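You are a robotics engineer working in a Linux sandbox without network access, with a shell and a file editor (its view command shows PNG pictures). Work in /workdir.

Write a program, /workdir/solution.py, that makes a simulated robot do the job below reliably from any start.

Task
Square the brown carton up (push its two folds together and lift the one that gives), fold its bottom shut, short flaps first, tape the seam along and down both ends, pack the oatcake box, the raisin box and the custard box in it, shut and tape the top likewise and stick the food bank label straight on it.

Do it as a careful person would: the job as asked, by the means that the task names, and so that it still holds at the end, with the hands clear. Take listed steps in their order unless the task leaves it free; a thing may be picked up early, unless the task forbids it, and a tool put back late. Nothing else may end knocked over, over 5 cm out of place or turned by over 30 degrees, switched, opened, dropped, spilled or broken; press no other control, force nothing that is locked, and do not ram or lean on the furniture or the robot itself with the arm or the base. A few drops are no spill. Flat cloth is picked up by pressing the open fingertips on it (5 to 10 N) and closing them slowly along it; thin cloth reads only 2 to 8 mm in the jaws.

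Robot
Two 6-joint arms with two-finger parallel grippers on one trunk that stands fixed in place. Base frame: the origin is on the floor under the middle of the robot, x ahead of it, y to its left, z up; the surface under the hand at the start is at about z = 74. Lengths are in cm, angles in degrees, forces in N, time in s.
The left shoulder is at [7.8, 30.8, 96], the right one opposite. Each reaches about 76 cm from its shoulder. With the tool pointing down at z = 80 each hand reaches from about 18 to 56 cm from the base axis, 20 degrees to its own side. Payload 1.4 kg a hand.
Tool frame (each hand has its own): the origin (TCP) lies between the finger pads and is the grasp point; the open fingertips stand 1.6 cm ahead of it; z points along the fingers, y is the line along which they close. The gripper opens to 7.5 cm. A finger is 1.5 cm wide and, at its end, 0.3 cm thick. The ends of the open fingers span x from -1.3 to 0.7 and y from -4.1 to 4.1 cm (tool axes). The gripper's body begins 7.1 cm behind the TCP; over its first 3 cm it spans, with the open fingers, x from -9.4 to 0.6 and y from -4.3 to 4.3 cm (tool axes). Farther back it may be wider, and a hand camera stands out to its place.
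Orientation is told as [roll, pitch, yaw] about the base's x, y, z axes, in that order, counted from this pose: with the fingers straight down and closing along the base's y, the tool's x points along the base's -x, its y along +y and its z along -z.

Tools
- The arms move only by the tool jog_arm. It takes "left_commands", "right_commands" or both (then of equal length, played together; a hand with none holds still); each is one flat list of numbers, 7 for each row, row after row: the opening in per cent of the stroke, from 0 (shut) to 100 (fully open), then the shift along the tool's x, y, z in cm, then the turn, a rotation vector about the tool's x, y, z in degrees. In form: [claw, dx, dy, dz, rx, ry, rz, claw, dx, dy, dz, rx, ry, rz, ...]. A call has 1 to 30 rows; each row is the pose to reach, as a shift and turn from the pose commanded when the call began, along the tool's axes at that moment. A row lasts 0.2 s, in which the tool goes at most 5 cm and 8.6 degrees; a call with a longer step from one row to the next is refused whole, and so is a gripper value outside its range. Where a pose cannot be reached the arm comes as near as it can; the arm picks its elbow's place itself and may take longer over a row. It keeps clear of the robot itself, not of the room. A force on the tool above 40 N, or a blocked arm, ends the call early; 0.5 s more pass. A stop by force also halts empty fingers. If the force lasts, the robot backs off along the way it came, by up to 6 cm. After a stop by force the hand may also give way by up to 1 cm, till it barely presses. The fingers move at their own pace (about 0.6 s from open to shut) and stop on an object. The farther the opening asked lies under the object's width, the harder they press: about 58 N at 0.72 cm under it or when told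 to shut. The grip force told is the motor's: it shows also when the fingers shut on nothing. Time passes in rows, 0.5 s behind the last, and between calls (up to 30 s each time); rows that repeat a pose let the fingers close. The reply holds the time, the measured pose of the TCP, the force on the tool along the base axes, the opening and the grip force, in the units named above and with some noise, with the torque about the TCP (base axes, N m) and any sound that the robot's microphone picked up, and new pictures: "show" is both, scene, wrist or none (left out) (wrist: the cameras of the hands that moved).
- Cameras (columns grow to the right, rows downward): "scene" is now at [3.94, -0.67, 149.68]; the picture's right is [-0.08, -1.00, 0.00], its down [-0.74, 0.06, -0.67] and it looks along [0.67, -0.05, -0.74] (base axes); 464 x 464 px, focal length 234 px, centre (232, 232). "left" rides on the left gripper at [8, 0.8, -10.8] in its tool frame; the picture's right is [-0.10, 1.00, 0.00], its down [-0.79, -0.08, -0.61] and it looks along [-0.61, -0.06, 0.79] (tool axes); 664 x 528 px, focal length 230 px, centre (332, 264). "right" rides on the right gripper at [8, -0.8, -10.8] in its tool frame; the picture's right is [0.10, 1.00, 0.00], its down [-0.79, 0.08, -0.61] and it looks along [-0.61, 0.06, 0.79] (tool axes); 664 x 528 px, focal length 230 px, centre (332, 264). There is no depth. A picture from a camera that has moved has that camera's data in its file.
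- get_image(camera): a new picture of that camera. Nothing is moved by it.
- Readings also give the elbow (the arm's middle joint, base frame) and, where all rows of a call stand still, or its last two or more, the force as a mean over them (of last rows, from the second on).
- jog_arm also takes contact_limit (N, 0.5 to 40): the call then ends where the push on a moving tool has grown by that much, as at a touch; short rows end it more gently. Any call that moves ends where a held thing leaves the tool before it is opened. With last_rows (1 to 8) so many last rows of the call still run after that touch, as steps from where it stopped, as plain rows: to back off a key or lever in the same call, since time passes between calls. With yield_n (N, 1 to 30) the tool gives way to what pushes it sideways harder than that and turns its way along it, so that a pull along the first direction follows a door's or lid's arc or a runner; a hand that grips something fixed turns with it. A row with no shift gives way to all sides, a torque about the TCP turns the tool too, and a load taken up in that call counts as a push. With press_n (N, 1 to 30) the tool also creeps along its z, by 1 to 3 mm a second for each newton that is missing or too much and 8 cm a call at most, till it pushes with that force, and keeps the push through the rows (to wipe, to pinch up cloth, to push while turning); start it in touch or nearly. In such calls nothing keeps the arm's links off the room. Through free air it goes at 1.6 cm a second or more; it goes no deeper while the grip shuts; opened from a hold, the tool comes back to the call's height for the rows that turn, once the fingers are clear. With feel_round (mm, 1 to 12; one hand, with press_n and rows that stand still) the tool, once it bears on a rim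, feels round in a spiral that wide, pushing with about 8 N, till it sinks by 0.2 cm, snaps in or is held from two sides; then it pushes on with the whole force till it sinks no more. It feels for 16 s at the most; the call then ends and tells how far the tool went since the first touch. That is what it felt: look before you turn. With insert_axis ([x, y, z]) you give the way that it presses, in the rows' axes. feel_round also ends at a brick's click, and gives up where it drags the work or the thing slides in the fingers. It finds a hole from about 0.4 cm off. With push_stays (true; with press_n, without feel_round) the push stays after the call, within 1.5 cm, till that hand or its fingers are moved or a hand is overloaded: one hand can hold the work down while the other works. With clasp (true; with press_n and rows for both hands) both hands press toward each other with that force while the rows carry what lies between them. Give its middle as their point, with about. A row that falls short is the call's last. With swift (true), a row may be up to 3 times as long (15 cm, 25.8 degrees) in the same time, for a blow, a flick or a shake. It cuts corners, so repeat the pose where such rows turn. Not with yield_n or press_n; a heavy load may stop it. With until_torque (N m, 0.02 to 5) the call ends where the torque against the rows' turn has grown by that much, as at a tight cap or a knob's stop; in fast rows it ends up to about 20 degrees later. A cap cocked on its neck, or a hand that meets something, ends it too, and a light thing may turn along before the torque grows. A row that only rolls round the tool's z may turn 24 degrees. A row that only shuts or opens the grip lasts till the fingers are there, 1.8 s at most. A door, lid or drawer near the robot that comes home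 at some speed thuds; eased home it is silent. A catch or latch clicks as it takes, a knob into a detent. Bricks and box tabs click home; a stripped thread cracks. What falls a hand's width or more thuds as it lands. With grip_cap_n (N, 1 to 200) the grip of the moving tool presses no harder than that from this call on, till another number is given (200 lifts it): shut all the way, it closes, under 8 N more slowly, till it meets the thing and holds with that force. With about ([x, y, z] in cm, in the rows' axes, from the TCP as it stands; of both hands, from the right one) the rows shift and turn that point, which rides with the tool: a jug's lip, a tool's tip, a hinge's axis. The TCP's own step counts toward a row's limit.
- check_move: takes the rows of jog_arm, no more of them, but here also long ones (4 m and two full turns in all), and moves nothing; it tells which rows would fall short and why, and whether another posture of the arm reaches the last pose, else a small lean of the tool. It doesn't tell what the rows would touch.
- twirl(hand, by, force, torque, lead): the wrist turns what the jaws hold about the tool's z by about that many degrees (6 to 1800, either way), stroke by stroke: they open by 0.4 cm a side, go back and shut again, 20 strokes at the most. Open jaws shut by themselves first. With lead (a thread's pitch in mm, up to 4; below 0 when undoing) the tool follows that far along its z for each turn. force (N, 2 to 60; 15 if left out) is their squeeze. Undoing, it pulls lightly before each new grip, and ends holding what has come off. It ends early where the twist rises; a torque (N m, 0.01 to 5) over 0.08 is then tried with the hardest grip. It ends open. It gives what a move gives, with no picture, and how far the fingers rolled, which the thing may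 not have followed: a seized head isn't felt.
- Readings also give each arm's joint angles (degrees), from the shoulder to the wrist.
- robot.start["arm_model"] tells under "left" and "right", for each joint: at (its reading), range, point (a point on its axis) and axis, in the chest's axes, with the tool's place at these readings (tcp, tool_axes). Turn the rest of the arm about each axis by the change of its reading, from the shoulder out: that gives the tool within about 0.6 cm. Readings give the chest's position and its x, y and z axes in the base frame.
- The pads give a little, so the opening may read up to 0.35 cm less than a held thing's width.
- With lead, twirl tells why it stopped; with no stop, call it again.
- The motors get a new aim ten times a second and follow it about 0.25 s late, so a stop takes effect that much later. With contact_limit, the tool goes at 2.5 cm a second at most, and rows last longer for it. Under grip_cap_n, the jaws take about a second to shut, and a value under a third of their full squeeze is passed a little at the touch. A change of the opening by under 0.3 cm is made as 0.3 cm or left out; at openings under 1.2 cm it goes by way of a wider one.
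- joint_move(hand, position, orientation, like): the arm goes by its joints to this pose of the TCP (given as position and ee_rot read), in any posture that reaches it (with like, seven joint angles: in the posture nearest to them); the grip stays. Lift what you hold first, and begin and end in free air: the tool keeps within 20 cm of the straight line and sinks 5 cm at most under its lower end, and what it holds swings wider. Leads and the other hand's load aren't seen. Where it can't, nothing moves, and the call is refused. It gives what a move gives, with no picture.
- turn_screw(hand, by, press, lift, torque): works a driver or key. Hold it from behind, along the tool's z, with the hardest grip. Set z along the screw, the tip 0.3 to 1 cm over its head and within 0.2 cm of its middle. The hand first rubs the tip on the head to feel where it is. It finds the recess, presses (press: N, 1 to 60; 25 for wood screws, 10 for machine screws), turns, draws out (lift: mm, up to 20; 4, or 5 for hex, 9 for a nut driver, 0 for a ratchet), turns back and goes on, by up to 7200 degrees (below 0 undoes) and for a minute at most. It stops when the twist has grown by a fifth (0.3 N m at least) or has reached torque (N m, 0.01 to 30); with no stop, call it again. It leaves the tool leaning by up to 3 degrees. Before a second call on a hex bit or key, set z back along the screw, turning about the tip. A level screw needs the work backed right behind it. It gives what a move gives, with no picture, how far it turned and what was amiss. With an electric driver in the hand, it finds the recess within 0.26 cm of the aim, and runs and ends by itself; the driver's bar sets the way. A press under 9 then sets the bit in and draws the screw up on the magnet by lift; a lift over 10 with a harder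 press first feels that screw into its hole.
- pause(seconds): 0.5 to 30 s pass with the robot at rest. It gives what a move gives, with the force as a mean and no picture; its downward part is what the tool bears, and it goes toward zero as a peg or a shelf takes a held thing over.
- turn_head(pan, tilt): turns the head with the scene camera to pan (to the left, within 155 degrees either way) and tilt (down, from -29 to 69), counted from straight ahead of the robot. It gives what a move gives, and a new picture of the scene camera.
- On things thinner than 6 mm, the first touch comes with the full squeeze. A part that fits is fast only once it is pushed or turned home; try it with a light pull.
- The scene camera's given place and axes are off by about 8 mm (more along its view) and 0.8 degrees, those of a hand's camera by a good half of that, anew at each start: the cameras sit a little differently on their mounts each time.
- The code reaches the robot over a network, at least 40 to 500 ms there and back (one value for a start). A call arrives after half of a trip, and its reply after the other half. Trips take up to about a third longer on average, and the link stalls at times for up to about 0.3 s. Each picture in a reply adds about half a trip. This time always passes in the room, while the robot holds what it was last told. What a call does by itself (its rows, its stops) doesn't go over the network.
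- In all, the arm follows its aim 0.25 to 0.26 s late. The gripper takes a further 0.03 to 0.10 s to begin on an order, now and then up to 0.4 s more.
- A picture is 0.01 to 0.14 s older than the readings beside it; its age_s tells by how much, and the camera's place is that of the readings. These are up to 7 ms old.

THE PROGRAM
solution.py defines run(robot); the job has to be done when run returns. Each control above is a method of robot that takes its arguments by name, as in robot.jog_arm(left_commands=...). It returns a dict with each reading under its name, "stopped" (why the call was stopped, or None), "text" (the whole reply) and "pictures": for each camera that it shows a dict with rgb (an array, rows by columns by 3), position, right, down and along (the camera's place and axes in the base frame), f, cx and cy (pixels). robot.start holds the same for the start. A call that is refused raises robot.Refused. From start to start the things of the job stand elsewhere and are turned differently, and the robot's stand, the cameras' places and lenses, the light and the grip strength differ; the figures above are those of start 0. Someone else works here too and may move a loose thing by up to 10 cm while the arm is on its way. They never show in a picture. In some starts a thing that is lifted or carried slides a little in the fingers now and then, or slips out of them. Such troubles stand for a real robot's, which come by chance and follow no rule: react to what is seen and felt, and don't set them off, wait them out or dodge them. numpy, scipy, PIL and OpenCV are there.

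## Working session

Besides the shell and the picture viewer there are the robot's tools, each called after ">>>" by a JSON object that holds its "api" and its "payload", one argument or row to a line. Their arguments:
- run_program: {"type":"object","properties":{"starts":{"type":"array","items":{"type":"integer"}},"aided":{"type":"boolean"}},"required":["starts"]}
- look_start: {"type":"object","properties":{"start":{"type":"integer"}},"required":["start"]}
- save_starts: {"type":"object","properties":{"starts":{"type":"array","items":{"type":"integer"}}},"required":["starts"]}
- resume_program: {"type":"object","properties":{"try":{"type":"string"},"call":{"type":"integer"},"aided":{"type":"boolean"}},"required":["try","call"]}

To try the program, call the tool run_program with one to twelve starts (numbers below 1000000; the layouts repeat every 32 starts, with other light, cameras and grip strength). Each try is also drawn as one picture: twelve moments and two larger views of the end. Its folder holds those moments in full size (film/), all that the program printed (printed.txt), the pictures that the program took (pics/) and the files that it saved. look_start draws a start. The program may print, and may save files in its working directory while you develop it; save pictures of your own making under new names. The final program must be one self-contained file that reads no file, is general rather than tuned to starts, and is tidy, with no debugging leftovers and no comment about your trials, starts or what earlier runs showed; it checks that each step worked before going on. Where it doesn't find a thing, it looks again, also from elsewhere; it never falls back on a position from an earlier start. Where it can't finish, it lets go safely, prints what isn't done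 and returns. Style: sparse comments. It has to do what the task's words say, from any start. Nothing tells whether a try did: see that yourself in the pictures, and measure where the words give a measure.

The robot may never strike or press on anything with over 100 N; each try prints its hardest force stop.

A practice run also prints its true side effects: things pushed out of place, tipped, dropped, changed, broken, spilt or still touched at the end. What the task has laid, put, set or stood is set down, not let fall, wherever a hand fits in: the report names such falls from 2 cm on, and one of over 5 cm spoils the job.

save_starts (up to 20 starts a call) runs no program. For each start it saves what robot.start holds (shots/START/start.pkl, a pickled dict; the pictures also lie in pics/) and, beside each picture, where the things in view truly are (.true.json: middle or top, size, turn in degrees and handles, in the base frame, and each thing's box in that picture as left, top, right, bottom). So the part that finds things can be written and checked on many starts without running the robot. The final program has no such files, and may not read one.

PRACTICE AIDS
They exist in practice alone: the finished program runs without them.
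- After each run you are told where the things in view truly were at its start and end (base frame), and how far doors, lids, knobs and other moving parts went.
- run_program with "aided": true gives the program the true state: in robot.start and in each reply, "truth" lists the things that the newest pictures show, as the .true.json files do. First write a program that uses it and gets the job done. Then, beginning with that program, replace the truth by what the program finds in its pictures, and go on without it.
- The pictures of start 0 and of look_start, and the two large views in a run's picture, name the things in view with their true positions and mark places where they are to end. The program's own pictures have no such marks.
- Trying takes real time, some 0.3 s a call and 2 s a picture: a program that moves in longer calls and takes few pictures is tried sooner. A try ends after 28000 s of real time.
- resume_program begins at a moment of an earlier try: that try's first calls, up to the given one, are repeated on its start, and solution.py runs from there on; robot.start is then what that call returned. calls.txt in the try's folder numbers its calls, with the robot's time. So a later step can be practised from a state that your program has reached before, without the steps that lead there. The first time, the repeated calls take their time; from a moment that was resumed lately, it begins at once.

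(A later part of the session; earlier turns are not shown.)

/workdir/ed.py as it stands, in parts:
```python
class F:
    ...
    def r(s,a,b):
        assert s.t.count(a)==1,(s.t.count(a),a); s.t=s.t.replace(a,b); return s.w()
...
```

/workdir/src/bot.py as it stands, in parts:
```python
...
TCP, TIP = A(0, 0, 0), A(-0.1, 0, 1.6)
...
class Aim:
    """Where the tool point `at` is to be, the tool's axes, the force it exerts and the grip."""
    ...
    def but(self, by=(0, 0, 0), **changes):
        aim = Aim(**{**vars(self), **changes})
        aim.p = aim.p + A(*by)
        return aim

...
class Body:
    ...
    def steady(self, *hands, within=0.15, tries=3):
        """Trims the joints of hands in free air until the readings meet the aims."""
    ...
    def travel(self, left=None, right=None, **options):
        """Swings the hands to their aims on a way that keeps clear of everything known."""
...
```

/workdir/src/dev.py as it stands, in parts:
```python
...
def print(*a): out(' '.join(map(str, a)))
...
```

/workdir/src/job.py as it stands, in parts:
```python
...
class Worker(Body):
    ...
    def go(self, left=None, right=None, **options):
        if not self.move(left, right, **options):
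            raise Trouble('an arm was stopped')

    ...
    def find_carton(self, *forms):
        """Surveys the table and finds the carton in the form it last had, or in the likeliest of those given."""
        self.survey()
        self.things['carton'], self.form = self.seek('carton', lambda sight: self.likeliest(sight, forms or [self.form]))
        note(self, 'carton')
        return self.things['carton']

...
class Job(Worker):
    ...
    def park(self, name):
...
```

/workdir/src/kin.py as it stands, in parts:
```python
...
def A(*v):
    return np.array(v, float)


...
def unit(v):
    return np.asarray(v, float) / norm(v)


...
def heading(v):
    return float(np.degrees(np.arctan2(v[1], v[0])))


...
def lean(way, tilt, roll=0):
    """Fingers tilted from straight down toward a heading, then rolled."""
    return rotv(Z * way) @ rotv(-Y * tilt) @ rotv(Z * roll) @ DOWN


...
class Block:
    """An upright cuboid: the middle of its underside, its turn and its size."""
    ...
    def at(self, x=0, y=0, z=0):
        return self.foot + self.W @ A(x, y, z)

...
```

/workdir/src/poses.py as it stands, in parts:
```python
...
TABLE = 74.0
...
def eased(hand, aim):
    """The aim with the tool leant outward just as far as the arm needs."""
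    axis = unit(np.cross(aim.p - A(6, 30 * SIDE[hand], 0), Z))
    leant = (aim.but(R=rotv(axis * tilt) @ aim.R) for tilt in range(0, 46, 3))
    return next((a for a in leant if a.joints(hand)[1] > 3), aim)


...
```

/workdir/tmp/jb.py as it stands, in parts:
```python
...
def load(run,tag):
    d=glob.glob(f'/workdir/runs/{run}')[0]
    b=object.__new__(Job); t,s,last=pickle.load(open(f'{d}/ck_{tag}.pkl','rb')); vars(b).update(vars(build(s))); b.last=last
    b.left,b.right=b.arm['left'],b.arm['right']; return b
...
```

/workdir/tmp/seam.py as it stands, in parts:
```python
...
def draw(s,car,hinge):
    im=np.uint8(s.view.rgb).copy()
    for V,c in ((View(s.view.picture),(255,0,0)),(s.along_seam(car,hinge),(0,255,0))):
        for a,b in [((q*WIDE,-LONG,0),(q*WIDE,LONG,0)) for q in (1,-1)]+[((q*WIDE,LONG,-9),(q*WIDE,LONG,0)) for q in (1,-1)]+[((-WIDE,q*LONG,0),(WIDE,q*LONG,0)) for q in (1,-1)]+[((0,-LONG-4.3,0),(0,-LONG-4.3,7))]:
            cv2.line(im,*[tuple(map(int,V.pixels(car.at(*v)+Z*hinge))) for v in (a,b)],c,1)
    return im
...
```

```bash
cd /workdir && cat src/bot.py && cat src/main.py && cat src/dev.py
```

```text
# ---------------------------------------------------------------- motion

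HANDS = ('left', 'right')
TCP, TIP = A(0, 0, 0), A(-0.1, 0, 1.6)
CLEAR = 3.0


class Trouble(Exception):
    pass


class Aim:
    """Where the tool point `at` is to be, the tool's axes, the force it exerts and the grip."""

    def __init__(self, p, R, at=TIP, f=(0, 0, 0), grip=None):
        self.p, self.R, self.at, self.f, self.grip = A(*p), R, A(*at), A(*f), grip

    def point(self, at):
        return self.p + self.R @ (at - self.at)

    def but(self, by=(0, 0, 0), **changes):
        aim = Aim(**{**vars(self), **changes})
        aim.p = aim.p + A(*by)
        return aim

    def joints(self, hand):
        return ik(hand, self.point(TCP), self.R)


REST = {hand: Aim((17, 47 * s, 101), lean(55 * s, 8), TCP) for hand, s in SIDE.items()}


class Arm:
    def __init__(self, hand, reading):
        self.hand, self.load, self.held, self.loose, self.way_out = hand, None, None, False, []
        self.grip = 100 if reading[hand + '_grip_width'] > 7 else 0
        self.read(reading)
        self.settle()

    def read(self, reading):
        hand = self.hand
        self.p, self.R = A(*reading[hand + '_position']), rpy(*reading[hand + '_ee_rot'])
        self.force, self.width = A(*reading[hand + '_force']), reading[hand + '_grip_width']

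    def settle(self):
        self.sent = self.p, self.R
        self.aim = Aim(self.p, self.R, TCP, grip=self.grip)
        self.q, self.play, self.trim = self.aim.joints(self.hand)[0], np.zeros(6), np.zeros(6)

    def point(self, at=None):
        return self.p + self.R @ (self.aim.at if at is None else at)

    def command(self, aim):
        """The pose to ask for, so that the soft joints come to rest at the aim."""
        q = aim.joints(self.hand)[0]
        self.play = np.clip(self.play + (q - self.q) / 0.12, -1, 1)
        self.trim = self.trim * np.exp(-norm(q - self.q) / 40)
        self.q, self.aim, self.grip = q, aim, aim.grip
        ask = q + self.play * FRICTION + self.trim + give(self.hand, q, aim.p, aim.f)
        if self.load:
            ask += give(self.hand, q, aim.point(self.load[1]), self.load[0] * Z)
        return fk(self.hand, np.clip(ask, LIMITS[:, 0] + 0.7, LIMITS[:, 1] - 0.7))


def between(hand, a, b, t, swing):
    f = a.f + (b.f - a.f) * t
    if swing:
        qa, qb = a.joints(hand)[0], b.joints(hand)[0]
        p, R = fk(hand, qa + (qb - qa) * t)
        return Aim(p + R @ b.at, R, b.at, f, b.grip)
    start = a.point(b.at)
    return Aim(start + (b.p - start) * t, a.R @ rotv(logr(a.R.T @ b.R) * t), b.at, f, b.grip)


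def span(a, b, step, turn):
    return max(norm(b[0] - a[0]) / step, norm(logr(a[1].T @ b[1])) / turn)


class Body:
    def __init__(self, robot):
        self.robot, self.last = robot, robot.start
        self.arm = {hand: Arm(hand, robot.start) for hand in HANDS}
        self.left, self.right = self.arm['left'], self.arm['right']

    def blocks(self):
        return [Block((60, 0, 64), 0, (90, 200, 10))]

    def take(self, reply):
        self.last = reply
        for arm in self.arm.values():
            arm.read(reply)
        return reply

    def move(self, left=None, right=None, step=4.0, turn=7.5, hold=0, swing=False, **options):
        """Runs the hands through their aims together; False if the robot stopped short."""
        ways = {h: list(w) if isinstance(w, (list, tuple)) else [w]
                for h, w in zip(HANDS, (left, right)) if w is not None}
        rows = {h: [] for h in ways}
        for k in range(max(map(len, ways.values()))):
            legs, count = {}, 1
            for h, way in ways.items():
                a, b = self.arm[h].aim, way[min(k, len(way) - 1)]
                b = b.but(grip=a.grip) if b.grip is None else b
                poses = [between(h, a, b, t, swing) for t in np.linspace(0, 1, 5 if swing else 2)]
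                poses = [(m.point(TCP), m.R) for m in poses]
                length = sum(span(p, q, step, turn) for p, q in zip(poses, poses[1:]))
                legs[h], count = (a, b), max(count, int(np.ceil(max(length, norm(b.f - a.f) / 2.5))))
            for i in range(1, count + 1):
                for h, (a, b) in legs.items():
                    rows[h].append((*self.arm[h].command(between(h, a, b, i / count, swing)), b.grip))
        return self.play({h: r + r[-1:] * hold for h, r in rows.items()}, **options)

    def play(self, rows, **options):
        queue, at = [], {h: self.arm[h].sent for h in rows}
        for row in zip(*rows.values()):
            row = dict(zip(rows, row))
            count = int(max(span(at[h], row[h], 4.9, 8.4) for h in row)) + 1
            for t in np.arange(1, count + 1) / count:
                queue.append({h: (at[h][0] + (p - at[h][0]) * t, at[h][1] @ rotv(logr(at[h][1].T @ R) * t), grip)
                              for h, (p, R, grip) in row.items()})
            at = row
        for i in range(0, len(queue), 30):
            part, commands = queue[i:i + 30], {}
            for h in rows:
                p, R = self.arm[h].sent
                commands[h + '_commands'] = [float(v) for row in part for v in
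                                             (row[h][2], *(R.T @ (row[h][0] - p)), *logr(R.T @ row[h][1]))]
                self.arm[h].sent = part[-1][h][:2]
            try:
                reply = self.take(self.robot.jog_arm(**commands, **options))
            except self.robot.Refused:
                reply = {'stopped': 'refused', 'text': ''}
            lost = re.search(r'row (\d+) \((\w+) hand\): the held thing left', reply['text'])
            if lost and self.arm[lost[2]].loose:
                return self.play_on(queue[i + int(lost[1]) - 1:], **options)
            short = re.findall(r'short by ([\d.]+) cm and ([\d.]+) degrees', reply['text'])
            if reply['stopped'] or any(float(cm) > 1 or float(degrees) > 5 for cm, degrees in short):
                for h in HANDS if reply['stopped'] else rows:
                    self.arm[h].settle()
                return False
        return True

    def play_on(self, queue, **options):
        """The jaws can't tell whether they hold paper or loose card, so such a stop means nothing."""
        rows = {h: [row.get(h, (*arm.sent, arm.grip)) for row in queue] for h, arm in self.arm.items()}
        for arm in self.arm.values():
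            arm.sent = arm.p, arm.R
        return self.play(rows, **options)

    def steady(self, *hands, within=0.15, tries=3):
        """Trims the joints of hands in free air until the readings meet the aims."""
        for _ in range(tries):
            rows = {}
            for h in hands:
                arm = self.arm[h]
                if norm(arm.point(arm.aim.at) - arm.aim.p) > within:
                    error = arm.q - ik(h, arm.p, arm.R)[0]
                    off = np.abs(error) > 0.1
                    arm.trim = arm.trim + np.where(off & (arm.play * error > 0), np.clip(error, -3, 3), 0)
                    arm.play = np.where(off, np.sign(error), arm.play)
                    rows[h] = [(*arm.command(arm.aim), arm.grip)]
            if not rows or not self.play(rows):
                break

    def shape(self, hand, q):
        arm = self.arm[hand]
        s = balls(hand, q, arm.grip * 0.075)
        if arm.held is None:
            return s
        p, R = fk(hand, q)
        return np.vstack([s, np.column_stack([p + arm.held[:, :3] @ R.T, arm.held[:, 3]])])

    def leeway(self, q, hands):
        s = {h: self.shape(h, q[h]) for h in HANDS}
        moving = np.vstack([s[h] for h in hands])
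        return min(apart(*s.values()) - 1, off_plate(moving) + 1, *(b.gap(moving) for b in self.blocks()))

    def routes(self, start, goal):
        def raised(q, by, hands):
            return {h: q[h] + A(0, -by, 0, 0, 0, 0) * (h in hands) for h in HANDS}

        both = [h for h in HANDS if goal[h] is not start[h]]
        rest = {h: REST[h].joints(h)[0] if h in both else start[h] for h in HANDS}
        stops = [[]] + [[{**start, h: goal[h]}] for h in both if len(both) == 2] + [[rest], [rest, {**goal, 'left': rest['left']}]]
        for middle in stops:
            for up, down in ((0, 0), (0, 10), (10, 0), (10, 10), (10, 22), (22, 10), (22, 22), (35, 35)):
                way = [start, *middle, goal]
                path = [start]
                for a, b in zip(way, way[1:]):
                    hands = [h for h in HANDS if a[h] is not b[h]]
                    path += [raised(a, up, hands)] * (up > 0) + [raised(b, down, hands)] * (down > 0) + [b]
                yield path

    def travel(self, left=None, right=None, **options):
        """Swings the hands to their aims on a way that keeps clear of everything known."""
        aims = {h: aim for h, aim in zip(HANDS, (left, right)) if aim is not None}
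        if any(aim.joints(h)[1] < -6 for h, aim in aims.items()):
            raise Trouble('a place is out of reach')
        for h, aim in aims.items():
            self.arm[h].grip = max(self.arm[h].grip, aim.grip or 0)
        start = {h: self.arm[h].q for h in HANDS}
        goal = {**start, **{h: aim.joints(h)[0] for h, aim in aims.items()}}
        ends = [(q, min(self.leeway(q, aims), CLEAR) - 0.4) for q in (start, goal)]
        best = -np.inf, None
        for path in self.routes(start, goal):
            worst = 0
            for a, b in zip(path, path[1:]):
                count = int(max(np.abs(a[h] - b[h]).max() for h in aims) / 4) + 2
                for t in np.arange(1, count + 1) / count:
                    q = {h: a[h] + (b[h] - a[h]) * t for h in HANDS}
                    need = min(CLEAR, *(gap + 0.04 * max(norm(q[h] - end[h]) for h in aims) for end, gap in ends))
                    worst = min(worst, self.leeway(q, aims) - need)
                    if worst < best[0]:
                        break
            if worst > best[0]:
                best = worst, path
            if worst == 0:
                break
        if best[0] < -2:
            raise Trouble('no free way for the arms')
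        ways = {h: [Aim(*fk(h, q[h]), TCP, grip=aim.grip) for q in best[1][1:-1]] + [aim] for h, aim in aims.items()}
        if not self.move(**ways, swing=True, **options):
            raise Trouble('an arm was stopped on its way')

    def rest(self, *hands):
        away = [h for h in hands or HANDS if norm(self.arm[h].q - REST[h].joints(h)[0]) > 1]
        if away:
            self.travel(**{h: REST[h] for h in away})
        for h in away:
            self.align(self.arm[h])

    def align(self, arm):
        """Gives the robot a whole pose again if the rows, which are relative, have drifted off it."""
        if span(arm.sent, (arm.p, arm.R), 1.2, 2.5) > 1:
            note(self, 'align', arm.hand, arm.sent[0] - arm.p, logr(arm.sent[1].T @ arm.R))
            try:
                self.take(self.robot.joint_move(hand=arm.hand, position=arm.sent[0].tolist(), orientation=to_rpy(arm.sent[1]).tolist(),
                                                like=np.insert(arm.q, 2, 0).tolist()))
            except self.robot.Refused:
                arm.settle()
            note(self, 'align', arm.hand, arm.sent[0] - arm.p, logr(arm.sent[1].T @ arm.R))

TAGS = 'begin clear room square upend short1 long1 tape1 tape2 topple upright pack1 pack2 pack3 short2 long2 tape3 tape4 label smooth stow'.split()
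def run(robot):
    b = restore(robot) if RESUME else Job(robot); stages = list(zip(TAGS, b.plan()))
    if RESUME: stages = stages[TAGS.index(STAGE) + 1:]
    for tag, (_, f, *args) in stages:
        try: b.attempt(f, *args, tries=TRIES)
        except Trouble as e: print('TROUBLE', tag, e, b.last['t']); break
        out(f"== {tag} {b.last['t']}", False); checkpoint(b, tag)
        if tag == UNTIL: break
    print('END', tag, b.last['t'])
    robot.get_image(camera='scene'); robot.turn_head(pan=150, tilt=-20)

import pickle, base64, sys, time
np.set_printoptions(precision=1, suppress=True, linewidth=200)
DRY = False; MOUNT27 = {'left': A(-0.16, 0.27, -0.78, 0, 0, 0), 'right': A(-0.44, -0.14, 0.09, 0, 0, 0)}; WHITE27 = {'left': A(175.4, 164.3, 152.7), 'right': A(200.3, 181.6, 166.)}
KNOWN = ('t:', 'left_', 'right_', 'chest', 'head', 'left joints', 'right joints', 'stops so far')
PTS = {'brown carton': (0, -7.7, 0), 'brown carton left wall': (11.2, 0, 0), 'brown carton right wall': (-11.2, 0, 0), 'brown carton back wall': (0, 7.7, 0)}
def flapstr(T): return ' '.join(''.join(w[0] for w in n.split()[2:]) + f"={t['now']:.0f}" for n, t in sorted(T.items()) if 'now' in t and abs(t['now']) > 1.5 and abs(t['now'] - 90) > 0.7 and n.split()[2:] not in (['back', 'wall'], ['right', 'wall']))
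FULL = open('full.txt', 'w'); _print = print
def out(s, loud=True):
    s = s.replace('  ', ' ').replace('[ ', '['); FULL.write(s + '\n'); FULL.flush()
    if loud: _print(s)
def print(*a): out(' '.join(map(str, a)))
def note(b, tag, *more):
    T = {t['name']: t for t in b.last.get('truth', [])}
    if tag == 'survey': more = [f"{k[:3]}{v.foot[:2]}{v.yaw:.0f}" for k, v in b.things.items() if k != 'carton']
    if tag == 'carton': c = b.things['carton']; more = [c.foot[:2], round(c.yaw, 1), f"h{c.size[2]:.1f} a{c.angle:.0f} fit{c.fit:.2f}"]
    if tag in ('roller', 'roll', 'lined') and 'handles' in T.get('red tape gun', ()):
        g = T['red tape gun']; h = A(*g['handles'][0]); d = A(*g['centre']) - h
        ex = unit(rotv(X * 10.5) @ d); r = h + 23.4 * ex - 3.4 * np.cross(-X, ex)
        W = [A(*t['centre']) for n, t in T.items() if n in ('brown carton left wall', 'brown carton right wall')]
        F = [A(*t['centre']) for n, t in T.items() if n.split()[2:] in ([s, 'bottom' if b.hinge > 15 else 'top', 'flap'] for s in ('front', 'back'))]
        more = (*more, 'true', r - Z * (TABLE + b.hinge), g['tilt'], 'walls', [w[:2].tolist() for w in W], np.mean(F, 0)[:2] if len(F) == 2 else '')
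    s = f"[{tag} t{b.last['t']:.0f}] " + ' '.join(f"{m[:3]}{T[m]['centre']} y{T[m]['yaw']:.0f} t{T[m]['tilt']}" if isinstance(m, str) and m in T else f'{m:.2f}' if isinstance(m, float) else str(m) for m in more)
    for h, a in b.arm.items():
        if norm(a.aim.p - REST[h].p) > 1: s += f" {h[0].upper()}e{a.point(a.aim.at) - a.aim.p}"
    out(s + ' ' + flapstr(T), tag in LOUD)
LOUD = ()
_take = Body.take
def take(s, reply):
    for l in reply['text'].split('\n'):
        if l and not l.startswith(KNOWN): out(f"   ! t{reply['t']:.0f} " + l[:200], 'heard' not in l or 'thud' in l)
    return _take(s, reply)
Body.take = take
_standing = standing
def standing(*a): f = _standing(*a); f.key = a; return f
def plain(v):
    if isinstance(v, Form): return {'__form': getattr(v, 'key', None) or next(k for k in ('FLAT_FORM', 'TUBE_FORM', 'LYING_FORM', 'LIMP_FORM') if globals()[k] is v)}
    if isinstance(v, dict): return {k: plain(x) for k, x in v.items()}
    if isinstance(v, (list, tuple)): return type(v)(plain(x) for x in v)
    if type(v).__name__ in globals() and hasattr(v, '__dict__'): return {'__class': type(v).__name__, **plain({k: x for k, x in vars(v).items() if k not in ('sight', 'robot', 'last', 'left', 'right') and not k.startswith('_')})}
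    return v
def build(v):
        if '__form' in v: k = v['__form']; return globals()[k] if isinstance(k, str) else standing(*(k + k[-1:] if len(k) == 3 else k))
        d = {k: build(x) for k, x in v.items() if k != '__class'}
        if '__class' in v:
            o = object.__new__(globals()[v['__class']]); o.__dict__.update(d); return o
        return d
    if isinstance(v, (list, tuple)): return type(v)(build(x) for x in v)
    return v
def checkpoint(b, tag):
    if not DRY: pickle.dump((b.last['t'], plain(b), {k: v for k, v in b.last.items() if k != 'pictures'}), open(f'ck_{tag}.pkl', 'wb'))
def restore(robot):
    b = object.__new__(Job); b.robot = robot
    vars(b).update(vars(build(pickle.loads(base64.b64decode(RESUME))[1])))
    b.left, b.right = b.arm['left'], b.arm['right']
    if not isinstance(b.mount, dict): b.mount = {'scene': b.mount, **MOUNT27}; b.white = WHITE27
    for a in b.arm.values(): vars(a).setdefault('loose', False)
    vars(b).setdefault('holder', None); vars(b).setdefault('missed', []); vars(b).setdefault('fallen', False); vars(b).setdefault('limp', STAGE in TAGS[:5])
    if STAGE == 'upend': b.form = LIMP_FORM
    b.take(b.robot.start); b.look(); return b
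```

```bash
cd /workdir && head -c 2500 runs/144_start62/full.txt; echo; ls runs/144_start62/pics | head -30; cat mk.py; cat src/kin.py | sed -n 60,173p
```

```text
[survey t4] oat[40.7 18.8]53 rai[53.3 8.2]48 cus[68.4 13.5]52 gun[49.6 -52.9]10 fee[75.5 0.2]1 
[carton t4] [52. -20.] 1.10 h1.3 a1 fit1.00 
== begin 4.0
[survey t4] oat[40.8 18.8]51 rai[53.3 8.1]48 cus[68.4 13.5]53 gun[49.6 -52.9]10 fee[75.5 0.1]1 
[carton t4] [52. -20.1] 1.10 h1.3 a1 fit1.00 
[unmoved t9] oat[40.5, 19.0, 76.0] y-124 t0 [-0.2 0.3] 4.50 Le[0.1 -0.2 -0.1] lw=2
[box t16] oat[40.6, 18.9, 76.0] y-125 t0 5.58 Le[0.2 0.1 0.3] lw=2
[survey t29] rai[53.2 8.1]42 cus[68.5 13.3]52 gun[49.5 -53.3]11 fee[75.4 0. ]0 oat[36.8 41.5]89 
[carton t29] [52. -20.2] 0.80 h1.3 a1 fit0.99 
[unmoved t36] cus[68.5, 13.4, 76.1] y50 t0 [-0.1 0.3] -1.00 Le[-0. -0.4 0.6] lw=2
[box t47] cus[71.7, 11.5, 76.1] y47 t0 0.00 Le[1.2 0.2 1.8] lw=2
clear_table: missed the custard box
[survey t58] rai[53.3 8.1]42 cus[71.6 11.3]51 gun[49.6 -53.2]11 fee[75.3 -0.1]1 oat[36.7 41.5]89 
[carton t58] [52. -20.2] 0.70 h1.3 a1 fit0.99 
[unmoved t66] rai[53.2, 8.1, 75.8] y-132 t0 [-0.2 0.2] 7.50 Le[-0.1 0.  0.1] lw=2
[box t71] rai[53.2, 8.1, 75.8] y-132 t0 5.35 Le[0. -0.  0.1] lw=2
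[survey t84] cus[71.7 11.5]51 gun[49.6 -52.9]10 fee[75.3 0.1]1 oat[37. 41.5]89 rai[46. 44.2]88 
[carton t84] [52.1 -20. ] 0.80 h1.3 a1 fit0.99 
clear_table: no way to move the boxes aside
[survey t84] cus[71.7 11.5]51 gun[49.6 -52.9]10 fee[75.2 0.1]2 oat[37. 41.5]89 rai[45.9 44.2]88 
[carton t84] [52.1 -20.1] 0.70 h1.3 a1 fit1.00 
clear_table: no way to move the boxes aside
[survey t84] cus[71.6 11.5]51 gun[49.6 -52.9]10 fee[75.3 0.1]1 oat[37. 41.5]89 rai[45.9 44.2]87 
[carton t84] [52.1 -20. ] 0.80 h1.3 a1 fit0.99 
clear_table: no way to move the boxes aside
TROUBLE clear no way to move the boxes aside 84.0
END clear 84.0

000_left.json
000_left.png
000_right.json
000_right.png
000_scene.json
000_scene.png
002_scene.json
002_scene.png
003_scene.json
003_scene.png
004_scene.json
004_scene.png
005_scene.json
005_scene.png
008_left.json
008_left.png
023_scene.json
023_scene.png
024_scene.json
024_scene.png
025_scene.json
025_scene.png
026_scene.json
026_scene.png
030_left.json
030_left.png
040_scene.json
040_scene.png
041_scene.json
041_scene.png
import sys,glob,os,pickle,base64,subprocess
# mk.py [RUN@tag] [until=tag] [loud=a,b] [files...]
os.chdir('/workdir'); extra="RESUME = None\n"; opt=dict(until='',loud='',tries='2'); files=[]
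for a in sys.argv[1:]:
    if '@' in a:
        run,tag=a.split('@'); d=[r for r in sorted(glob.glob('runs/*')) if os.path.basename(r).startswith(run)][0]
        raw=open(f'{d}/ck_{tag}.pkl','rb').read(); t=pickle.loads(raw)[0]
        calls=[l.split() for l in open(d+'/calls.txt') if l[0].isdigit()]
        n=min(calls,key=lambda c:abs(float(c[1])-t)); print('resume',os.path.basename(d),'call',n,t)
        extra=f"RESUME = {base64.b64encode(raw).decode()!r}\nSTAGE = {tag!r}\n"
    elif '=' in a: k,v=a.split('='); opt[k]=v
    else: files.append(a)
open('solution.py','w').write(''.join(open(f'src/{f}.py').read() for f in ['kin','bot','poses','eyes','dev','job','main']+files)+extra+f"TRIES = {opt['tries']}\nUNTIL = {opt['until']!r}\nLOUD = {tuple(opt['loud'].split(','))!r}\n")
subprocess.run(['python3','-m','py_compile','solution.py']); subprocess.run(['date'])
import re
src=open('solution.py').read()
print('undefined:',{n for n in re.findall(r'self\.(\w+)',src) if not re.search(rf'def {n}\b|self\.{n}\b[^=\n(]*= ',src)})
    return np.column_stack([x, np.cross(z, x), z])


def lean(way, tilt, roll=0):
    """Fingers tilted from straight down toward a heading, then rolled."""
    return rotv(Z * way) @ rotv(-Y * tilt) @ rotv(Z * roll) @ DOWN


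# ---------------------------------------------------------------- arm model

SIDE = {'left': 1, 'right': -1}
UPPER, FORE, BEND, WRIST, HAND, CRANK = 26.4, 25.22, 13.76, 7.4, 16.55, 4.45
LIMITS = np.array([[-148, 173], [-88, 118], [28, 175], [-88, 88], [2, 178], [-118, 118]], float)
STIFFNESS = A(80, 80, 80, 10, 10, 10)
FRICTION = A(0.33, 0.52, 0.55, 0.6, 0.52, 0.35)


def ik(hand, p, R):
    """Joint angles for a TCP pose, and their least distance from a limit."""
    s, z = SIDE[hand], R[:, 2]
    w = p - CRANK * R[:, 0] - HAND * z - A(6, 30 * s, 96)
    az = np.arctan2(w[1], w[0])
    e, n = A(np.cos(az), np.sin(az), 0), A(-np.sin(az), np.cos(az), 0)
    side = np.arcsin(np.clip(z @ n, -1, 1))
    pitch = (np.arctan2(z @ e, z[2]) + 0.5) % (2 * np.pi) - 0.5
    r = np.hypot(w[0], w[1]) - 2 - WRIST * np.sin(pitch)
    v = w[2] - WRIST * np.cos(pitch)
    elbow = np.arccos(np.clip((r * r + v * v - UPPER ** 2 - FORE ** 2) / (2 * UPPER * FORE), -1, 1))
    shoulder = np.arctan2(r, v) - np.arctan2(FORE * np.sin(elbow), UPPER + FORE * np.cos(elbow))
    x0 = np.cos(pitch) * e - np.sin(pitch) * Z
    roll = np.arctan2(R[:, 0] @ np.cross(z, x0), R[:, 0] @ x0)
    q = np.degrees([-s * az, shoulder, elbow, pitch - shoulder - elbow, s * side, -s * roll])
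    q += [0, 0, BEND, -BEND, 90, 0]
    return q, min(*(q - LIMITS[:, 0]), *(LIMITS[:, 1] - q), 3 * (UPPER + FORE - 0.4 - np.hypot(r, v)))


def chain(hand, q):
    """TCP pose, and a point and the axis of each joint."""
    s = SIDE[hand]
    e, n = A(cos(q[0]), -s * sin(q[0]), 0), A(s * sin(q[0]), cos(q[0]), 0)
    pitch, side, roll = q[1] + q[2] + q[3], s * (q[4] - 90), -s * q[5]
    p0 = A(6, 30 * s, 96)
    p1 = p0 + 2 * e
    p2 = p1 + UPPER * (sin(q[1]) * e + cos(q[1]) * Z)
    p3 = p2 + FORE * (sin(q[1] + q[2] - BEND) * e + cos(q[1] + q[2] - BEND) * Z)
    d = sin(pitch) * e + cos(pitch) * Z
    p4 = p3 + WRIST * d
    z, x0 = cos(side) * d + sin(side) * n, cos(pitch) * e - sin(pitch) * Z
    x = cos(roll) * x0 + sin(roll) * np.cross(z, x0)
    R = np.column_stack([x, np.cross(z, x), z])
    return p4 + CRANK * x + HAND * z, R, np.array([p0, p1, p2, p3, p4, p4]), np.array([-s * Z, n, n, n, -s * x0, -s * z])


def fk(hand, q):
    return chain(hand, q)[:2]


def give(hand, q, point, force):
    """Degrees by which the joints must be aimed further to exert a force at a point."""
    points, axes = chain(hand, q)[2:]
    return np.degrees(np.cross(axes, point - points) @ force / 100 / STIFFNESS)



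# ---------------------------------------------------------------- arm shape

PLATE = A(16, 87)
FINGER = np.array([[-0.3, 0.1, 1.0, 0.6], [-0.6, 0.3, -0.6, 0.9], [-0.6, 0.6, -2.6, 1.2], [-2.6, 0.6, -2.6, 1.1],
                   [-1, 1, -5, 1.7], [-4.2, 1, -5, 1.7]])
PALM = np.array([[x, y, -7.4, 1.6] for x in (-0.9, -4.4, -7.9) for y in (-2.8, 0, 2.8)]
                + [[-4.4, 0, -11.5, 3], [-4.4, 0, -16.5, 3.2], [1.5, 0, -12.2, 0.9], [5, 0, -12, 0.9], [8.5, 0, -11.6, 1.9]])


def balls(hand, q, width=0):
    """The hand and forearm as spheres (x, y, z, radius); the fingers come first."""
    p, R, joints, axes = chain(hand, q)
    finger = FINGER + [0, width / 2, 0, 0]
    tool = np.vstack([finger, finger * [1, -1, 1, 1], PALM])
    arm = [[*(joints[4] + SIDE[hand] * axes[4] * 6.5), 3.8], [*joints[3], 3.8]]
    arm += [[*(joints[2] + (joints[3] - joints[2]) * t), 3.5] for t in (0, 0.3, 0.55, 0.8)]
    return np.vstack([np.column_stack([p + tool[:, :3] @ R.T, tool[:, 3]]), arm])


def off_plate(s):
    d = s[:, [0, 2]] - PLATE
    return (np.linalg.norm(np.maximum(d, 0), axis=1) + np.minimum(d.max(1), 0) - s[:, 3]).min()


def apart(a, b):
    return (np.linalg.norm(a[:, None, :3] - b[None, :, :3], axis=2) - a[:, None, 3] - b[None, :, 3]).min()


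class Block:
    """An upright cuboid: the middle of its underside, its turn and its size."""

    def __init__(self, foot, yaw, size):
        self.foot, self.yaw, self.size, self.W = A(*foot), yaw, A(*size), rotv(Z * yaw)

    def at(self, x=0, y=0, z=0):
        return self.foot + self.W @ A(x, y, z)

    def corners(self):
        return np.array([self.at(*(self.size * (x, y, z))) for z in (0, 1)
                         for x, y in ((0.5, 0.5), (0.5, -0.5), (-0.5, -0.5), (-0.5, 0.5))])

    def rim(self):
        """Points round the lower edge, as spheres of no size."""
        c = self.corners()[:4] + Z
        points = np.vstack([np.linspace(a, b, int(norm(b - a) / 2) + 2) for a, b in zip(c, np.roll(c, 1, 0))])
        return np.column_stack([points, np.zeros(len(points))])

    def gap(self, s):
        d = np.abs((s[:, :3] - self.at(z=self.size[2] / 2)) @ self.W) - self.size / 2
        return (np.linalg.norm(np.maximum(d, 0), axis=1) + np.minimum(d.max(1), 0) - s[:, 3]).min()
```

```bash
cd /workdir && ls shots/30 shots/30/pics; cat tmp/jb.py; cat tmp/cr.py
```

```text
shots/30:
pics
start.pkl

shots/30/pics:
000_left.json
000_left.png
000_left.true.json
000_right.json
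000_right.png
000_right.true.json
000_scene.json
000_scene.png
000_scene.true.json
exec(open('/workdir/tmp/base.py').read())
os.chdir('/workdir/tmp')
exec(open('/workdir/src/dev.py').read()); exec(open('/workdir/src/job.py').read()); print=_print
def load(run,tag):
    d=glob.glob(f'/workdir/runs/{run}')[0]
    b=object.__new__(Job); t,s,last=pickle.load(open(f'{d}/ck_{tag}.pkl','rb')); vars(b).update(vars(build(s))); b.last=last
    b.left,b.right=b.arm['left'],b.arm['right']; return b
def shots(run):
    d=f'/workdir/runs/{run}'; calls=[l.split() for l in open(d+'/calls.txt') if l[0].isdigit()]
    s=[c for c in calls if c[3] in('get_image','turn_head')]
    pics=sorted((f for f in map(os.path.basename,glob.glob(d+'/pics/*.png')) if not f.startswith('000')),key=lambda f:int(f.split('_')[0]))
    return [(float(c[1]),p[:-4]) for c,p in zip(s[::-1][:len(pics)][::-1],pics)]
def at(run,tag,t=None):
    b=load(run,tag); t=t or b.last['t']+0.4
    b.k=min((s for s in shots(run) if 'scene' in s[1]),key=lambda s:abs(s[0]-t))[1]
    view=View(pic(run,b.k),b.mount['scene'])
    arms = np.vstack([b.shape(h, ik(h, arm.p, arm.R)[0]) for h, arm in b.arm.items()])
    b.sight=Sight(view,table_shade(view)[0],arms); return b
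import glob,re,sys
for r in sys.argv[2:]:
  for f in sorted(glob.glob(f'/workdir/runs/{r}_start*/full.txt')):
    seqs=[]; last=99; packed=False
    for l in open(f):
        packed|=l.startswith('[pack') or l.startswith('[anchor')
        m=re.match(r'\[crease t(\d+)\] (\S+) (\S+) (\S+) ',l)
        if m:
            a=float(m[2])
            if a<last: seqs.append([])
            last=a; seqs[-1].append((a,float(m[3]),float(m[4]),dict(re.findall(r'(\w+)=(-?\d+)',l)),packed))
    done=set()
    for s in seqs:
        kinds=['ftf','btf'] if s[0][4] else ['bbf','fbf']
        n=sum(1 for d in done if d[0]==s[0][4])
        if n>1: continue
        done.add((s[0][4],n))
        if f'{int(s[0][4])}{n}'!=sys.argv[1]: continue
        k=min(kinds,key=lambda k:abs(int(s[0][3].get(k,99))-10))
        print(f"{f.split('/')[3]:12s}",' '.join(f"{a:.0f}:{d.get(k,'?')}/{lag:.1f}/{p:.1f}" for a,lag,p,d,_ in [[x for x in s if x[0]==aa][-1] for aa in (12,18,24,36,50,58,74,90) if any(x[0]==aa for x in s)]))
```

View /workdir/shots/30/pics/000_scene.png

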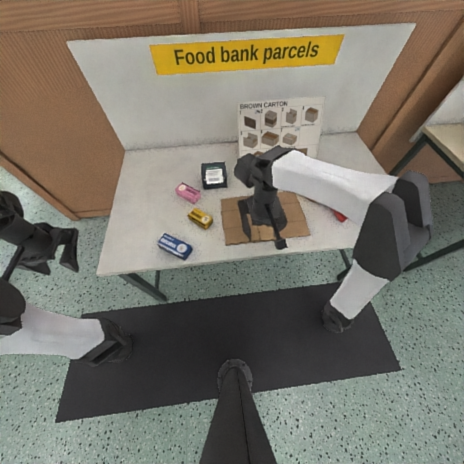

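```bash
cd /workdir && python3 - <<'E'
import json,glob
for s in range(32):
    T={}
    for f in glob.glob(f'shots/{s}/pics/*.true.json'):
        d=json.load(open(f)); d=d if isinstance(d,list) else d.get('things',d)
        for t in d: T[t['name']]=t
    import numpy as np
    print(s,' '.join(f"{n[:3]}({T[n]['centre'][0]:.0f},{T[n]['centre'][1]:.0f}) y{T[n]['yaw']:.0f} r{np.hypot(T[n]['centre'][0]-6,T[n]['centre'][1]-30):.0f}" for n in ('oatcake box','raisin box','custard box') if n in T))
E
```

```text
0 oat(40,10) y91 r40 rai(54,11) y98 r52 cus(52,-1) y171 r56
1 oat(40,3) y114 r43 rai(51,0) y-94 r54 cus(62,-1) y-52 r64
2 oat(26,6) y-99 r31 rai(37,6) y72 r39 cus(48,11) y-106 r46
3 oat(34,17) y64 r31 rai(48,17) y84 r44 cus(59,16) y-134 r55
4 oat(40,10) y-120 r39 rai(51,5) y99 r52 cus(63,7) y-34 r61
5 oat(38,20) y-72 r34 rai(48,13) y-81 r46 cus(51,29) y-107 r45
6 oat(35,26) y-80 r30 rai(46,18) y4 r42 cus(54,30) y-5 r48
7 oat(40,14) y-96 r38 rai(50,12) y-80 r47 cus(57,26) y-90 r51
8 oat(31,27) y-86 r25 rai(40,18) y-109 r36 cus(52,27) y120 r46
9 oat(30,14) y-58 r29 rai(45,18) y-12 r40 cus(53,5) y50 r53
10 oat(32,23) y75 r27 rai(49,12) y-51 r47 cus(63,17) y4 r58
11 oat(36,20) y-100 r32 rai(49,7) y25 r49 cus(48,21) y-47 r43
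12 oat(31,6) y-97 r34 rai(39,7) y-88 r40 cus(49,8) y-112 r48
13 oat(29,12) y-104 r29 rai(41,5) y-94 r43 cus(52,9) y53 r50
14 oat(30,14) y-99 r28 rai(29,2) y-4 r37 cus(58,8) y157 r57
15 oat(42,23) y94 r37 rai(56,14) y-126 r53 cus(60,26) y-169 r54
16 oat(44,20) y-78 r39 rai(47,8) y-179 r46 cus(62,21) y148 r57
17 oat(26,7) y-102 r30 rai(38,6) y-94 r40 cus(54,11) y171 r51
18 oat(27,14) y83 r26 rai(38,6) y-98 r41 cus(47,7) y-91 r47
19 oat(30,16) y-30 r28 rai(42,22) y-84 r37 cus(54,17) y-84 r50
20 oat(32,18) y-85 r28 rai(48,26) y-84 r42 cus(63,21) y7 r57
21 oat(40,24) y80 r35 rai(50,17) y-104 r46 cus(59,22) y-95 r53
22 oat(31,8) y-90 r33 rai(40,11) y-74 r38 cus(50,16) y100 r47
23 oat(31,14) y-79 r30 rai(42,14) y64 r39 cus(54,6) y-113 r54
24 oat(40,21) y104 r35 rai(52,24) y-35 r46 cus(50,10) y95 r48
25 oat(25,31) y-91 r19 rai(32,17) y126 r29 cus(49,24) y-117 r43
26 oat(40,10) y-100 r40 rai(50,4) y97 r52 cus(62,11) y155 r59
27 oat(36,20) y-87 r32 rai(47,26) y72 r41 cus(58,18) y4 r54
28 oat(29,20) y-75 r26 rai(40,16) y70 r37 cus(53,12) y-89 r51
29 oat(31,19) y97 r27 rai(42,18) y-70 r38 cus(53,26) y123 r47
30 oat(40,19) y-124 r36 rai(53,8) y-132 r52 cus(68,13) y50 r65
31 oat(45,-2) y-84 r51 rai(58,14) y69 r55 cus(56,-3) y168 r60
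```

```bash
cd /workdir && sed -n 1,58p src/kin.py && python3 - <<'E'
from ed import F
j=F('job')
j.r("for side in (0, 8, -8, 16, -16, 24, -24)]","for side in (0, 8, -8, 16, -16)]")
j.r('''    def clear_table(self):
''','''    def draw(self, name):
        """Draws a box that the jaws can't take toward the shoulder, under the pad of the farther finger."""
        box = self.things[name]
        back = unit(A(6, 30, TABLE) - box.foot)
        top = eased('left', Aim(box.at(z=box.size[2]) + back * 0.3, lean(heading(-back), 15, -90), TIP + Y * 3.9, grip=100))
        self.travel(top.but(back * 2 + Z * 6))
        self.go(top.but(Z * 1.5))
        self.steady('left')
        self.go([top, top.but(f=-Z * 4), top.but(back * 10, f=back * 2 - Z * 4), top.but(back * 10), top.but(back * 10 + Z * 6)], step=1)
        self.things[name] = Block(box.foot + back * 10, box.yaw, box.size)

    def clear_table(self):
''')
j.r('''        for _ in range(6):
            self.find_carton()
            names =''','''        for _ in range(8):
            self.find_carton()
            names =''')
j.r('''            if not any(self.park(name) for name in sorted(names, key=lambda name: -self.things[name].foot[1])):
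                break
''','''            names.sort(key=lambda name: -self.things[name].foot[1])
            if not any(map(self.park, names)):
                self.draw(names[0])
''')
E
cat ed.py; grep -n "crease\|anchor\|fold_long\|\[carton" runs/144_start54/full.txt | awk -F'[ t\\]]+' '1' | sed -n '/anchor/,$p' | head -60 | cut -c1-230
```

```text
import re
from itertools import combinations, permutations, product, zip_longest

import cv2
import numpy as np
from scipy.optimize import least_squares
from scipy.spatial.transform import Rotation as Rot

X, Y, Z = np.eye(3)
DOWN = np.diag([-1.0, 1.0, -1.0])


def A(*v):
    return np.array(v, float)


def norm(v):
    return float(np.linalg.norm(v))


def unit(v):
    return np.asarray(v, float) / norm(v)


def sin(a):
    return np.sin(np.radians(a))


def cos(a):
    return np.cos(np.radians(a))


def wrap(a, period=360):
    return (a + period / 2) % period - period / 2


def heading(v):
    return float(np.degrees(np.arctan2(v[1], v[0])))


def rotv(v):
    return cv2.Rodrigues(np.radians(np.asarray(v, float)))[0]


def logr(R):
    return Rot.from_matrix(R).as_rotvec(degrees=True)


def rpy(r, p, y):
    return rotv(Z * y) @ rotv(Y * p) @ rotv(X * r) @ DOWN


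def to_rpy(R):
    return Rot.from_matrix(R @ DOWN).as_euler('xyz', degrees=True)


def frame(z, x):
    z = unit(z)
class F:
    def __init__(s,n): s.p=f'/workdir/src/{n}.py'; s.t=open(s.p).read()
    def r(s,a,b):
        assert s.t.count(a)==1,(s.t.count(a),a); s.t=s.t.replace(a,b); return s.w()
    def span(s,a,z,b):
        i=s.t.index(a); j=s.t.index(z,i+1); s.t=s.t[:i]+b+s.t[j:]; return s.w()
    def w(s): open(s.p,'w').write(s.t); return s
321:[anchor t924] Le[0.2 -0.4 0.4] Re[-0.2 -0.5 -0. ] ltf=97 lw=88 rbf=92 rtf=93
322:[crease t925] 12 -0.76 5.50 0 [0.] bro[31.7, -2.0, 79.2] y94 t90 Le[1. -0.1 0.8] Re[-0.1 -0.2 0. ] ftf=8 ltf=97 lw=88 rbf=92 rtf=93
323:[crease t926] 18 -0.27 5.50 0 [1.5] bro[31.7, -2.0, 79.2] y94 t90 Le[0.4 0.1 0.3] Re[-0.1 -0.3 0. ] ftf=9 ltf=97 lw=88 rbf=92 rtf=93
324:[crease t927] 24 -0.04 5.50 0 [2.1] bro[31.7, -2.0, 79.2] y94 t90 Le[-0.3 0.5 -0.7] Re[-0.1 -0.3 0. ] ftf=11 ltf=97 lw=88 rbf=92 rtf=93
325:[crease t928] 30 0.02 5.50 0 [1.] bro[31.9, -1.7, 79.2] y93 t90 Le[-0.6 0.6 -0.8] Re[-0. -0.2 0. ] ftf=12 ltf=97 lw=88 rtf=93
326:[crease t929] 36 0.20 5.50 0 [-0.3] bro[32.1, -1.5, 79.2] y92 t90 Le[-0.9 0.4 -0.9] Re[0.1 -0.2 0. ] ftf=12 ltf=97 lw=88 rtf=93
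327:[crease t930] 43 0.43 5.90 0 [-1.8] bro[32.3, -1.3, 79.2] y91 t90 Le[-1.2 -0. -0.6] Re[0.2 -0.2 0. ] ftf=14 ltf=97 lw=88 rbf=92 rtf=93
328:[crease t931] 50 0.52 6.70 0 [-3.1] bro[32.5, -1.1, 79.2] y90 t90 Le[-1.5 -0.2 -0.6] Re[0.3 -0.1 0. ] ftf=15 ltf=97 lw=88 rbf=92 rtf=93
329:[crease t932] 50 0.36 7.60 0 [-2.9] bro[32.5, -1.1, 79.2] y90 t90 Le[-1.5 -0.2 -0.8] Re[0.3 -0.1 0. ] ftf=16 ltf=97 lw=88 rbf=92 rtf=93
330:[crease t933] 58 -0.13 8.20 0 [-2.9] bro[33.0, -1.0, 79.2] y89 t90 Le[-2.2 -0.1 -1.6] Re[0.6 -0.1 0. ] ftf=13 ltf=97 lw=88 rtf=93
331:[crease t937] 66 -1.06 5.50 0 [0.] bro[35.1, -1.5, 79.2] y91 t90 Le[-1.3 1. -1.7] Re[-0.1 -0. -0.4] ftf=4 ltf=86 lw=88 rbf=92 rtf=93
332:[crease t938] 74 -1.04 5.50 0 [-1.1] bro[35.5, -1.7, 79.2] y92 t90 Le[-1.3 0.8 -1.4] Re[-0.1 -0. -0.4] ftf=4 ltf=86 lw=88 rbf=92 rtf=93
333:[crease t939] 82 -0.50 3.60 0 [-1.2] bro[36.1, -1.9, 79.2] y92 t90 Le[-1.  0.5 -0.6] Re[-0.1 -0. -0.4] ftf=6 ltf=86 lw=88 rbf=92 rtf=93
334:[crease t940] 90 0.04 2.70 0 [-0.6] bro[36.4, -1.9, 79.2] y92 t90 Le[-0.9 0.3 0. ] Re[-0.1 -0. -0.4] ftf=8 ltf=86 lw=88 rbf=92 rtf=93
335:[crease t954] 12 -3.33 5.50 0 [0.] bro[36.5, -1.9, 79.2] y92 t90 Le[-0.7 0.6 -1.7] Re[-3.2 -0.1 -1.2] ftf=5 ltf=84 lw=88 rbf=92 rtf=93
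336:[crease t955] 18 -1.43 2.00 0 [-0.8] bro[36.5, -1.9, 79.2] y92 t90 Le[-1.2 0.8 -1.8] Re[-1.4 0.2 -0.4] ftf=5 ltf=84 lw=88 rbf=92 rtf=93
337:[crease t956] 24 -1.40 2.00 0 [-0.6] bro[36.5, -1.9, 79.2] y92 t90 Le[-1.2 0.8 -1.8] Re[-1.3 0.2 -0.5] ftf=5 ltf=84 lw=88 rbf=92 rtf=93
338:[crease t957] 30 -1.51 2.00 0 [-0.5] bro[36.5, -1.9, 79.2] y92 t90 Le[-1.3 0.7 -1.8] Re[-1.4 0.1 -0.7] ftf=5 ltf=84 lw=88 rbf=92 rtf=93
339:[crease t958] 36 -1.39 2.00 0 [-0.4] bro[36.5, -1.9, 79.2] y92 t90 Le[-1.3 0.7 -1.8] Re[-1.2 -0.1 -0.7] ftf=5 ltf=84 lw=88 rbf=92 rtf=93
340:[crease t958] 43 -1.45 2.00 0 [-0.1] bro[36.5, -1.9, 79.2] y92 t90 Le[-1.3 0.8 -1.8] Re[-1.2 -0.2 -0.9] ftf=5 ltf=84 lw=88 rbf=92 rtf=93
341:[crease t959] 50 -1.56 2.00 0 [0.] bro[36.5, -1.9, 79.2] y92 t90 Le[-1.3 0.8 -1.8] Re[-1.2 -0.2 -1. ] ftf=5 ltf=84 lw=88 rbf=92 rtf=93
342:[crease t960] 58 -1.63 2.00 0 [0.3] bro[36.5, -1.9, 79.2] y92 t90 Le[-1.4 0.8 -1.9] Re[-1.2 -0.4 -1.1] ftf=5 ltf=83 lw=88 rbf=92 rtf=93
343:[crease t961] 66 -1.29 2.00 0 [0.6] bro[36.5, -1.9, 79.2] y92 t90 Le[-1.6 0.9 -1.9] Re[-0.9 -0.4 -1. ] ftf=5 ltf=83 lw=88 rbf=92 rtf=93
344:[crease t962] 74 -1.02 2.00 0 [0.9] bro[36.5, -1.9, 79.2] y92 t90 Le[-1.6 0.9 -1.9] Re[-0.8 -0.3 -0.8] ftf=5 ltf=88 lw=88 rtf=93
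345:[crease t963] 82 -0.50 2.00 0 [1.1] bro[36.5, -1.9, 79.2] y92 t90 Le[-1.6 0.8 -1.9] Re[-0.6 -0.3 -0.4] ftf=5 lw=88 rtf=93
346:[crease t964] 90 -0.45 2.00 0 [1.3] bro[36.5, -1.9, 79.2] y92 t90 Le[-1.6 0.8 -1.9] Re[-0.3 -0.2 -0.5] ftf=5 ltf=96 lw=88 rtf=93
349:[carton t981] [43.9 -1.3] 3.00 h18.1 a3 fit0.99 
352:[carton t981] [43.8 -1.3] 3.00 h18.1 a3 fit0.99 
357:[carton t1003] [43.7 -1.5] -4.10 h18.1 a-4 fit0.99 
362:[carton t1024] [40.9 -1. ] 7.10 h18.1 a7 fit0.99 
364:[anchor t1038] Le[0.2 -0.1 0.1] Re[-0.3 -0.6 -0.1] ltf=97 lw=88 rbf=92 rtf=93
365:[crease t1039] 12 -0.85 5.50 0 [0.] bro[33.6, -2.2, 79.2] y97 t90 Le[0.9 0.1 0.3] Re[-0.1 -0.3 0. ] ftf=8 ltf=97 lw=88 rbf=92 rtf=93
366:[crease t1040] 18 -0.53 5.50 0 [0.8] bro[33.6, -2.2, 79.2] y97 t90 Le[0.6 0.2 0.2] Re[-0.1 -0.3 0. ] ftf=11 ltf=97 lw=88 rbf=92 rtf=93
367:[crease t1041] 24 -0.24 5.50 0 [1.2] bro[33.7, -2.2, 79.2] y97 t90 Le[-0.  0.2 -0.6] Re[-0.1 -0.3 0. ] ftf=13 ltf=97 lw=88 rbf=92 rtf=93
368:[crease t1041] 30 -0.14 5.50 0 [0.5] bro[33.9, -2.0, 79.2] y95 t90 Le[-0.3 0.4 -0.8] Re[-0. -0.3 0.1] ftf=14 ltf=97 lw=88 rtf=93
369:[crease t1042] 36 0.07 5.50 0 [-0.6] bro[34.0, -1.9, 79.2] y94 t90 Le[-0.7 0.3 -0.8] Re[0.1 -0.4 0. ] ftf=14 ltf=97 lw=88 rtf=93
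370:[crease t1043] 43 0.28 5.60 0 [-1.9] bro[34.2, -1.8, 79.2] y93 t90 Le[-1.1 0.1 -0.7] Re[0.1 -0.4 0. ] ftf=16 ltf=97 lw=88 rtf=93
371:[crease t1044] 50 0.54 6.10 0 [-3.3] bro[34.4, -1.6, 79.2] y93 t90 Le[-1.4 -0.3 -0.5] Re[0.2 -0.4 0.1] ftf=18 ltf=97 lw=88 rtf=93
372:[crease t1045] 50 0.33 7.10 0 [-2.9] bro[34.4, -1.6, 79.2] y93 t90 Le[-1.3 -0.2 -0.7] Re[0.2 -0.3 0.1] ftf=19 ltf=97 lw=88 rtf=93
373:[crease t1046] 58 0.07 7.70 0 [-2.9] bro[34.7, -1.4, 79.2] y91 t90 Le[-2.1 -0.4 -1.2] Re[0.4 -0.3 0. ] ftf=18 ltf=97 lw=88 rtf=93
374:[crease t1050] 66 -1.39 5.50 0 [0.] bro[37.1, -1.9, 79.2] y94 t90 Le[-1.3 1.2 -2. ] Re[-0.1 -0.2 -0.4] ftf=7 ltf=85 lw=88 rbf=92 rtf=93
375:[crease t1051] 74 -1.37 5.50 0 [-1.1] bro[37.3, -1.9, 79.2] y94 t90 Le[-1.5 0.9 -1.8] Re[-0.1 -0.2 -0.4] ftf=6 ltf=85 lw=88 rbf=92 rtf=93
376:[crease t1052] 82 -0.81 3.00 0 [-1.2] bro[38.1, -1.9, 79.2] y94 t90 Le[-1.  0.6 -1. ] Re[-0.1 -0.2 -0.4] ftf=7 ltf=85 lw=88 rbf=92 rtf=93
377:[crease t1053] 90 -0.19 2.00 0 [-0.6] bro[38.5, -1.8, 79.2] y94 t90 Le[-0.9 0.4 -0.2] Re[-0.1 -0.2 -0.4] ftf=8 ltf=85 lw=88 rbf=92 rtf=93
378:[crease t1065] 12 -3.19 5.50 0 [0.] bro[38.5, -1.8, 79.2] y94 t90 Le[-0.6 0.5 -1.7] Re[-3. -0.1 -1.2] ftf=8 ltf=84 lw=88 rbf=92 rtf=93
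379:[crease t1066] 18 -1.32 2.00 0 [-0.8] bro[38.5, -1.8, 79.2] y94 t90 Le[-2.1 1.7 -2.5] Re[-1.3 0.2 -0.2] ftf=5 ltf=83 lw=88 rbf=92 rtf=93
380:[crease t1067] 24 -1.40 2.00 0 [-0.5] bro[38.5, -1.8, 79.2] y94 t90 Le[-2.3 1.9 -2.6] Re[-1.3 0.1 -0.5] ftf=5 ltf=83 lw=88 rbf=92 rtf=93
381:[crease t1068] 30 -1.41 2.00 0 [-0.5] bro[38.5, -1.8, 79.2] y94 t90 Le[-2.3 1.9 -2.6] Re[-1.3 0. -0.6] ftf=5 ltf=83 lw=88 rbf=92 rtf=93
382:[crease t1069] 36 -1.57 2.00 0 [-0.3] bro[38.5, -1.8, 79.2] y94 t90 Le[-2.4 2. -2.6] Re[-1.4 -0.2 -0.7] ftf=5 ltf=83 lw=88 rbf=92 rtf=93
383:[crease t1070] 43 -1.56 2.00 0 [-0.1] bro[38.5, -1.8, 79.2] y94 t90 Le[-2.5 2. -2.6] Re[-1.2 -0.2 -1. ] ftf=5 ltf=83 lw=88 rbf=92 rtf=93
384:[crease t1071] 50 -1.62 2.00 0 [0.] bro[38.5, -1.8, 79.2] y94 t90 Le[-2.5 2. -2.6] Re[-1.1 -0.3 -1.1] ftf=5 ltf=83 lw=88 rbf=92 rtf=93
385:[crease t1072] 58 -1.52 2.00 0 [0.2] bro[38.5, -1.8, 79.2] y94 t90 Le[-2.5 2. -2.6] Re[-1. -0.4 -1.1] ftf=5 ltf=83 lw=88 rbf=92 rtf=93
386:[crease t1073] 66 -1.22 2.00 0 [0.4] bro[38.5, -1.8, 79.2] y94 t90 Le[-2.7 2.2 -2.7] Re[-0.9 -0.5 -0.9] ftf=5 ltf=83 lw=88 rtf=93
387:[crease t1074] 74 -0.93 2.00 0 [0.8] bro[38.5, -1.8, 79.2] y94 t90 Le[-2.8 2.2 -2.7] Re[-0.6 -0.4 -0.8] ftf=5 ltf=87 lw=88 rtf=93
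388:[crease t1074] 82 -0.38 2.00 0 [0.9] bro[38.5, -1.8, 79.2] y94 t90 Le[-2.9 2.1 -2.7] Re[-0.3 -0.3 -0.3] ftf=5 ltf=89 lw=88 rtf=93
389:[crease t1075] 90 -0.20 2.00 0 [1.] bro[38.5, -1.8, 79.2] y94 t90 Le[-2.9 2.1 -2.7] Re[-0.3 -0.3 -0.2] ftf=5 ltf=94 lw=88 rtf=93
392:[carton t1092] [46.5 -1.1] 2.30 h18.1 a2 fit0.99 
395:[carton t1092] [46.5 -1.1] 2.30 h18.1 a2 fit0.99 
400:[carton t1115] [44. -1.4] -3.40 h18.1 a-3 fit0.99 
405:[carton t1136] [42.7 -1.2] 3.00 h18.1 a3 fit0.99 
```

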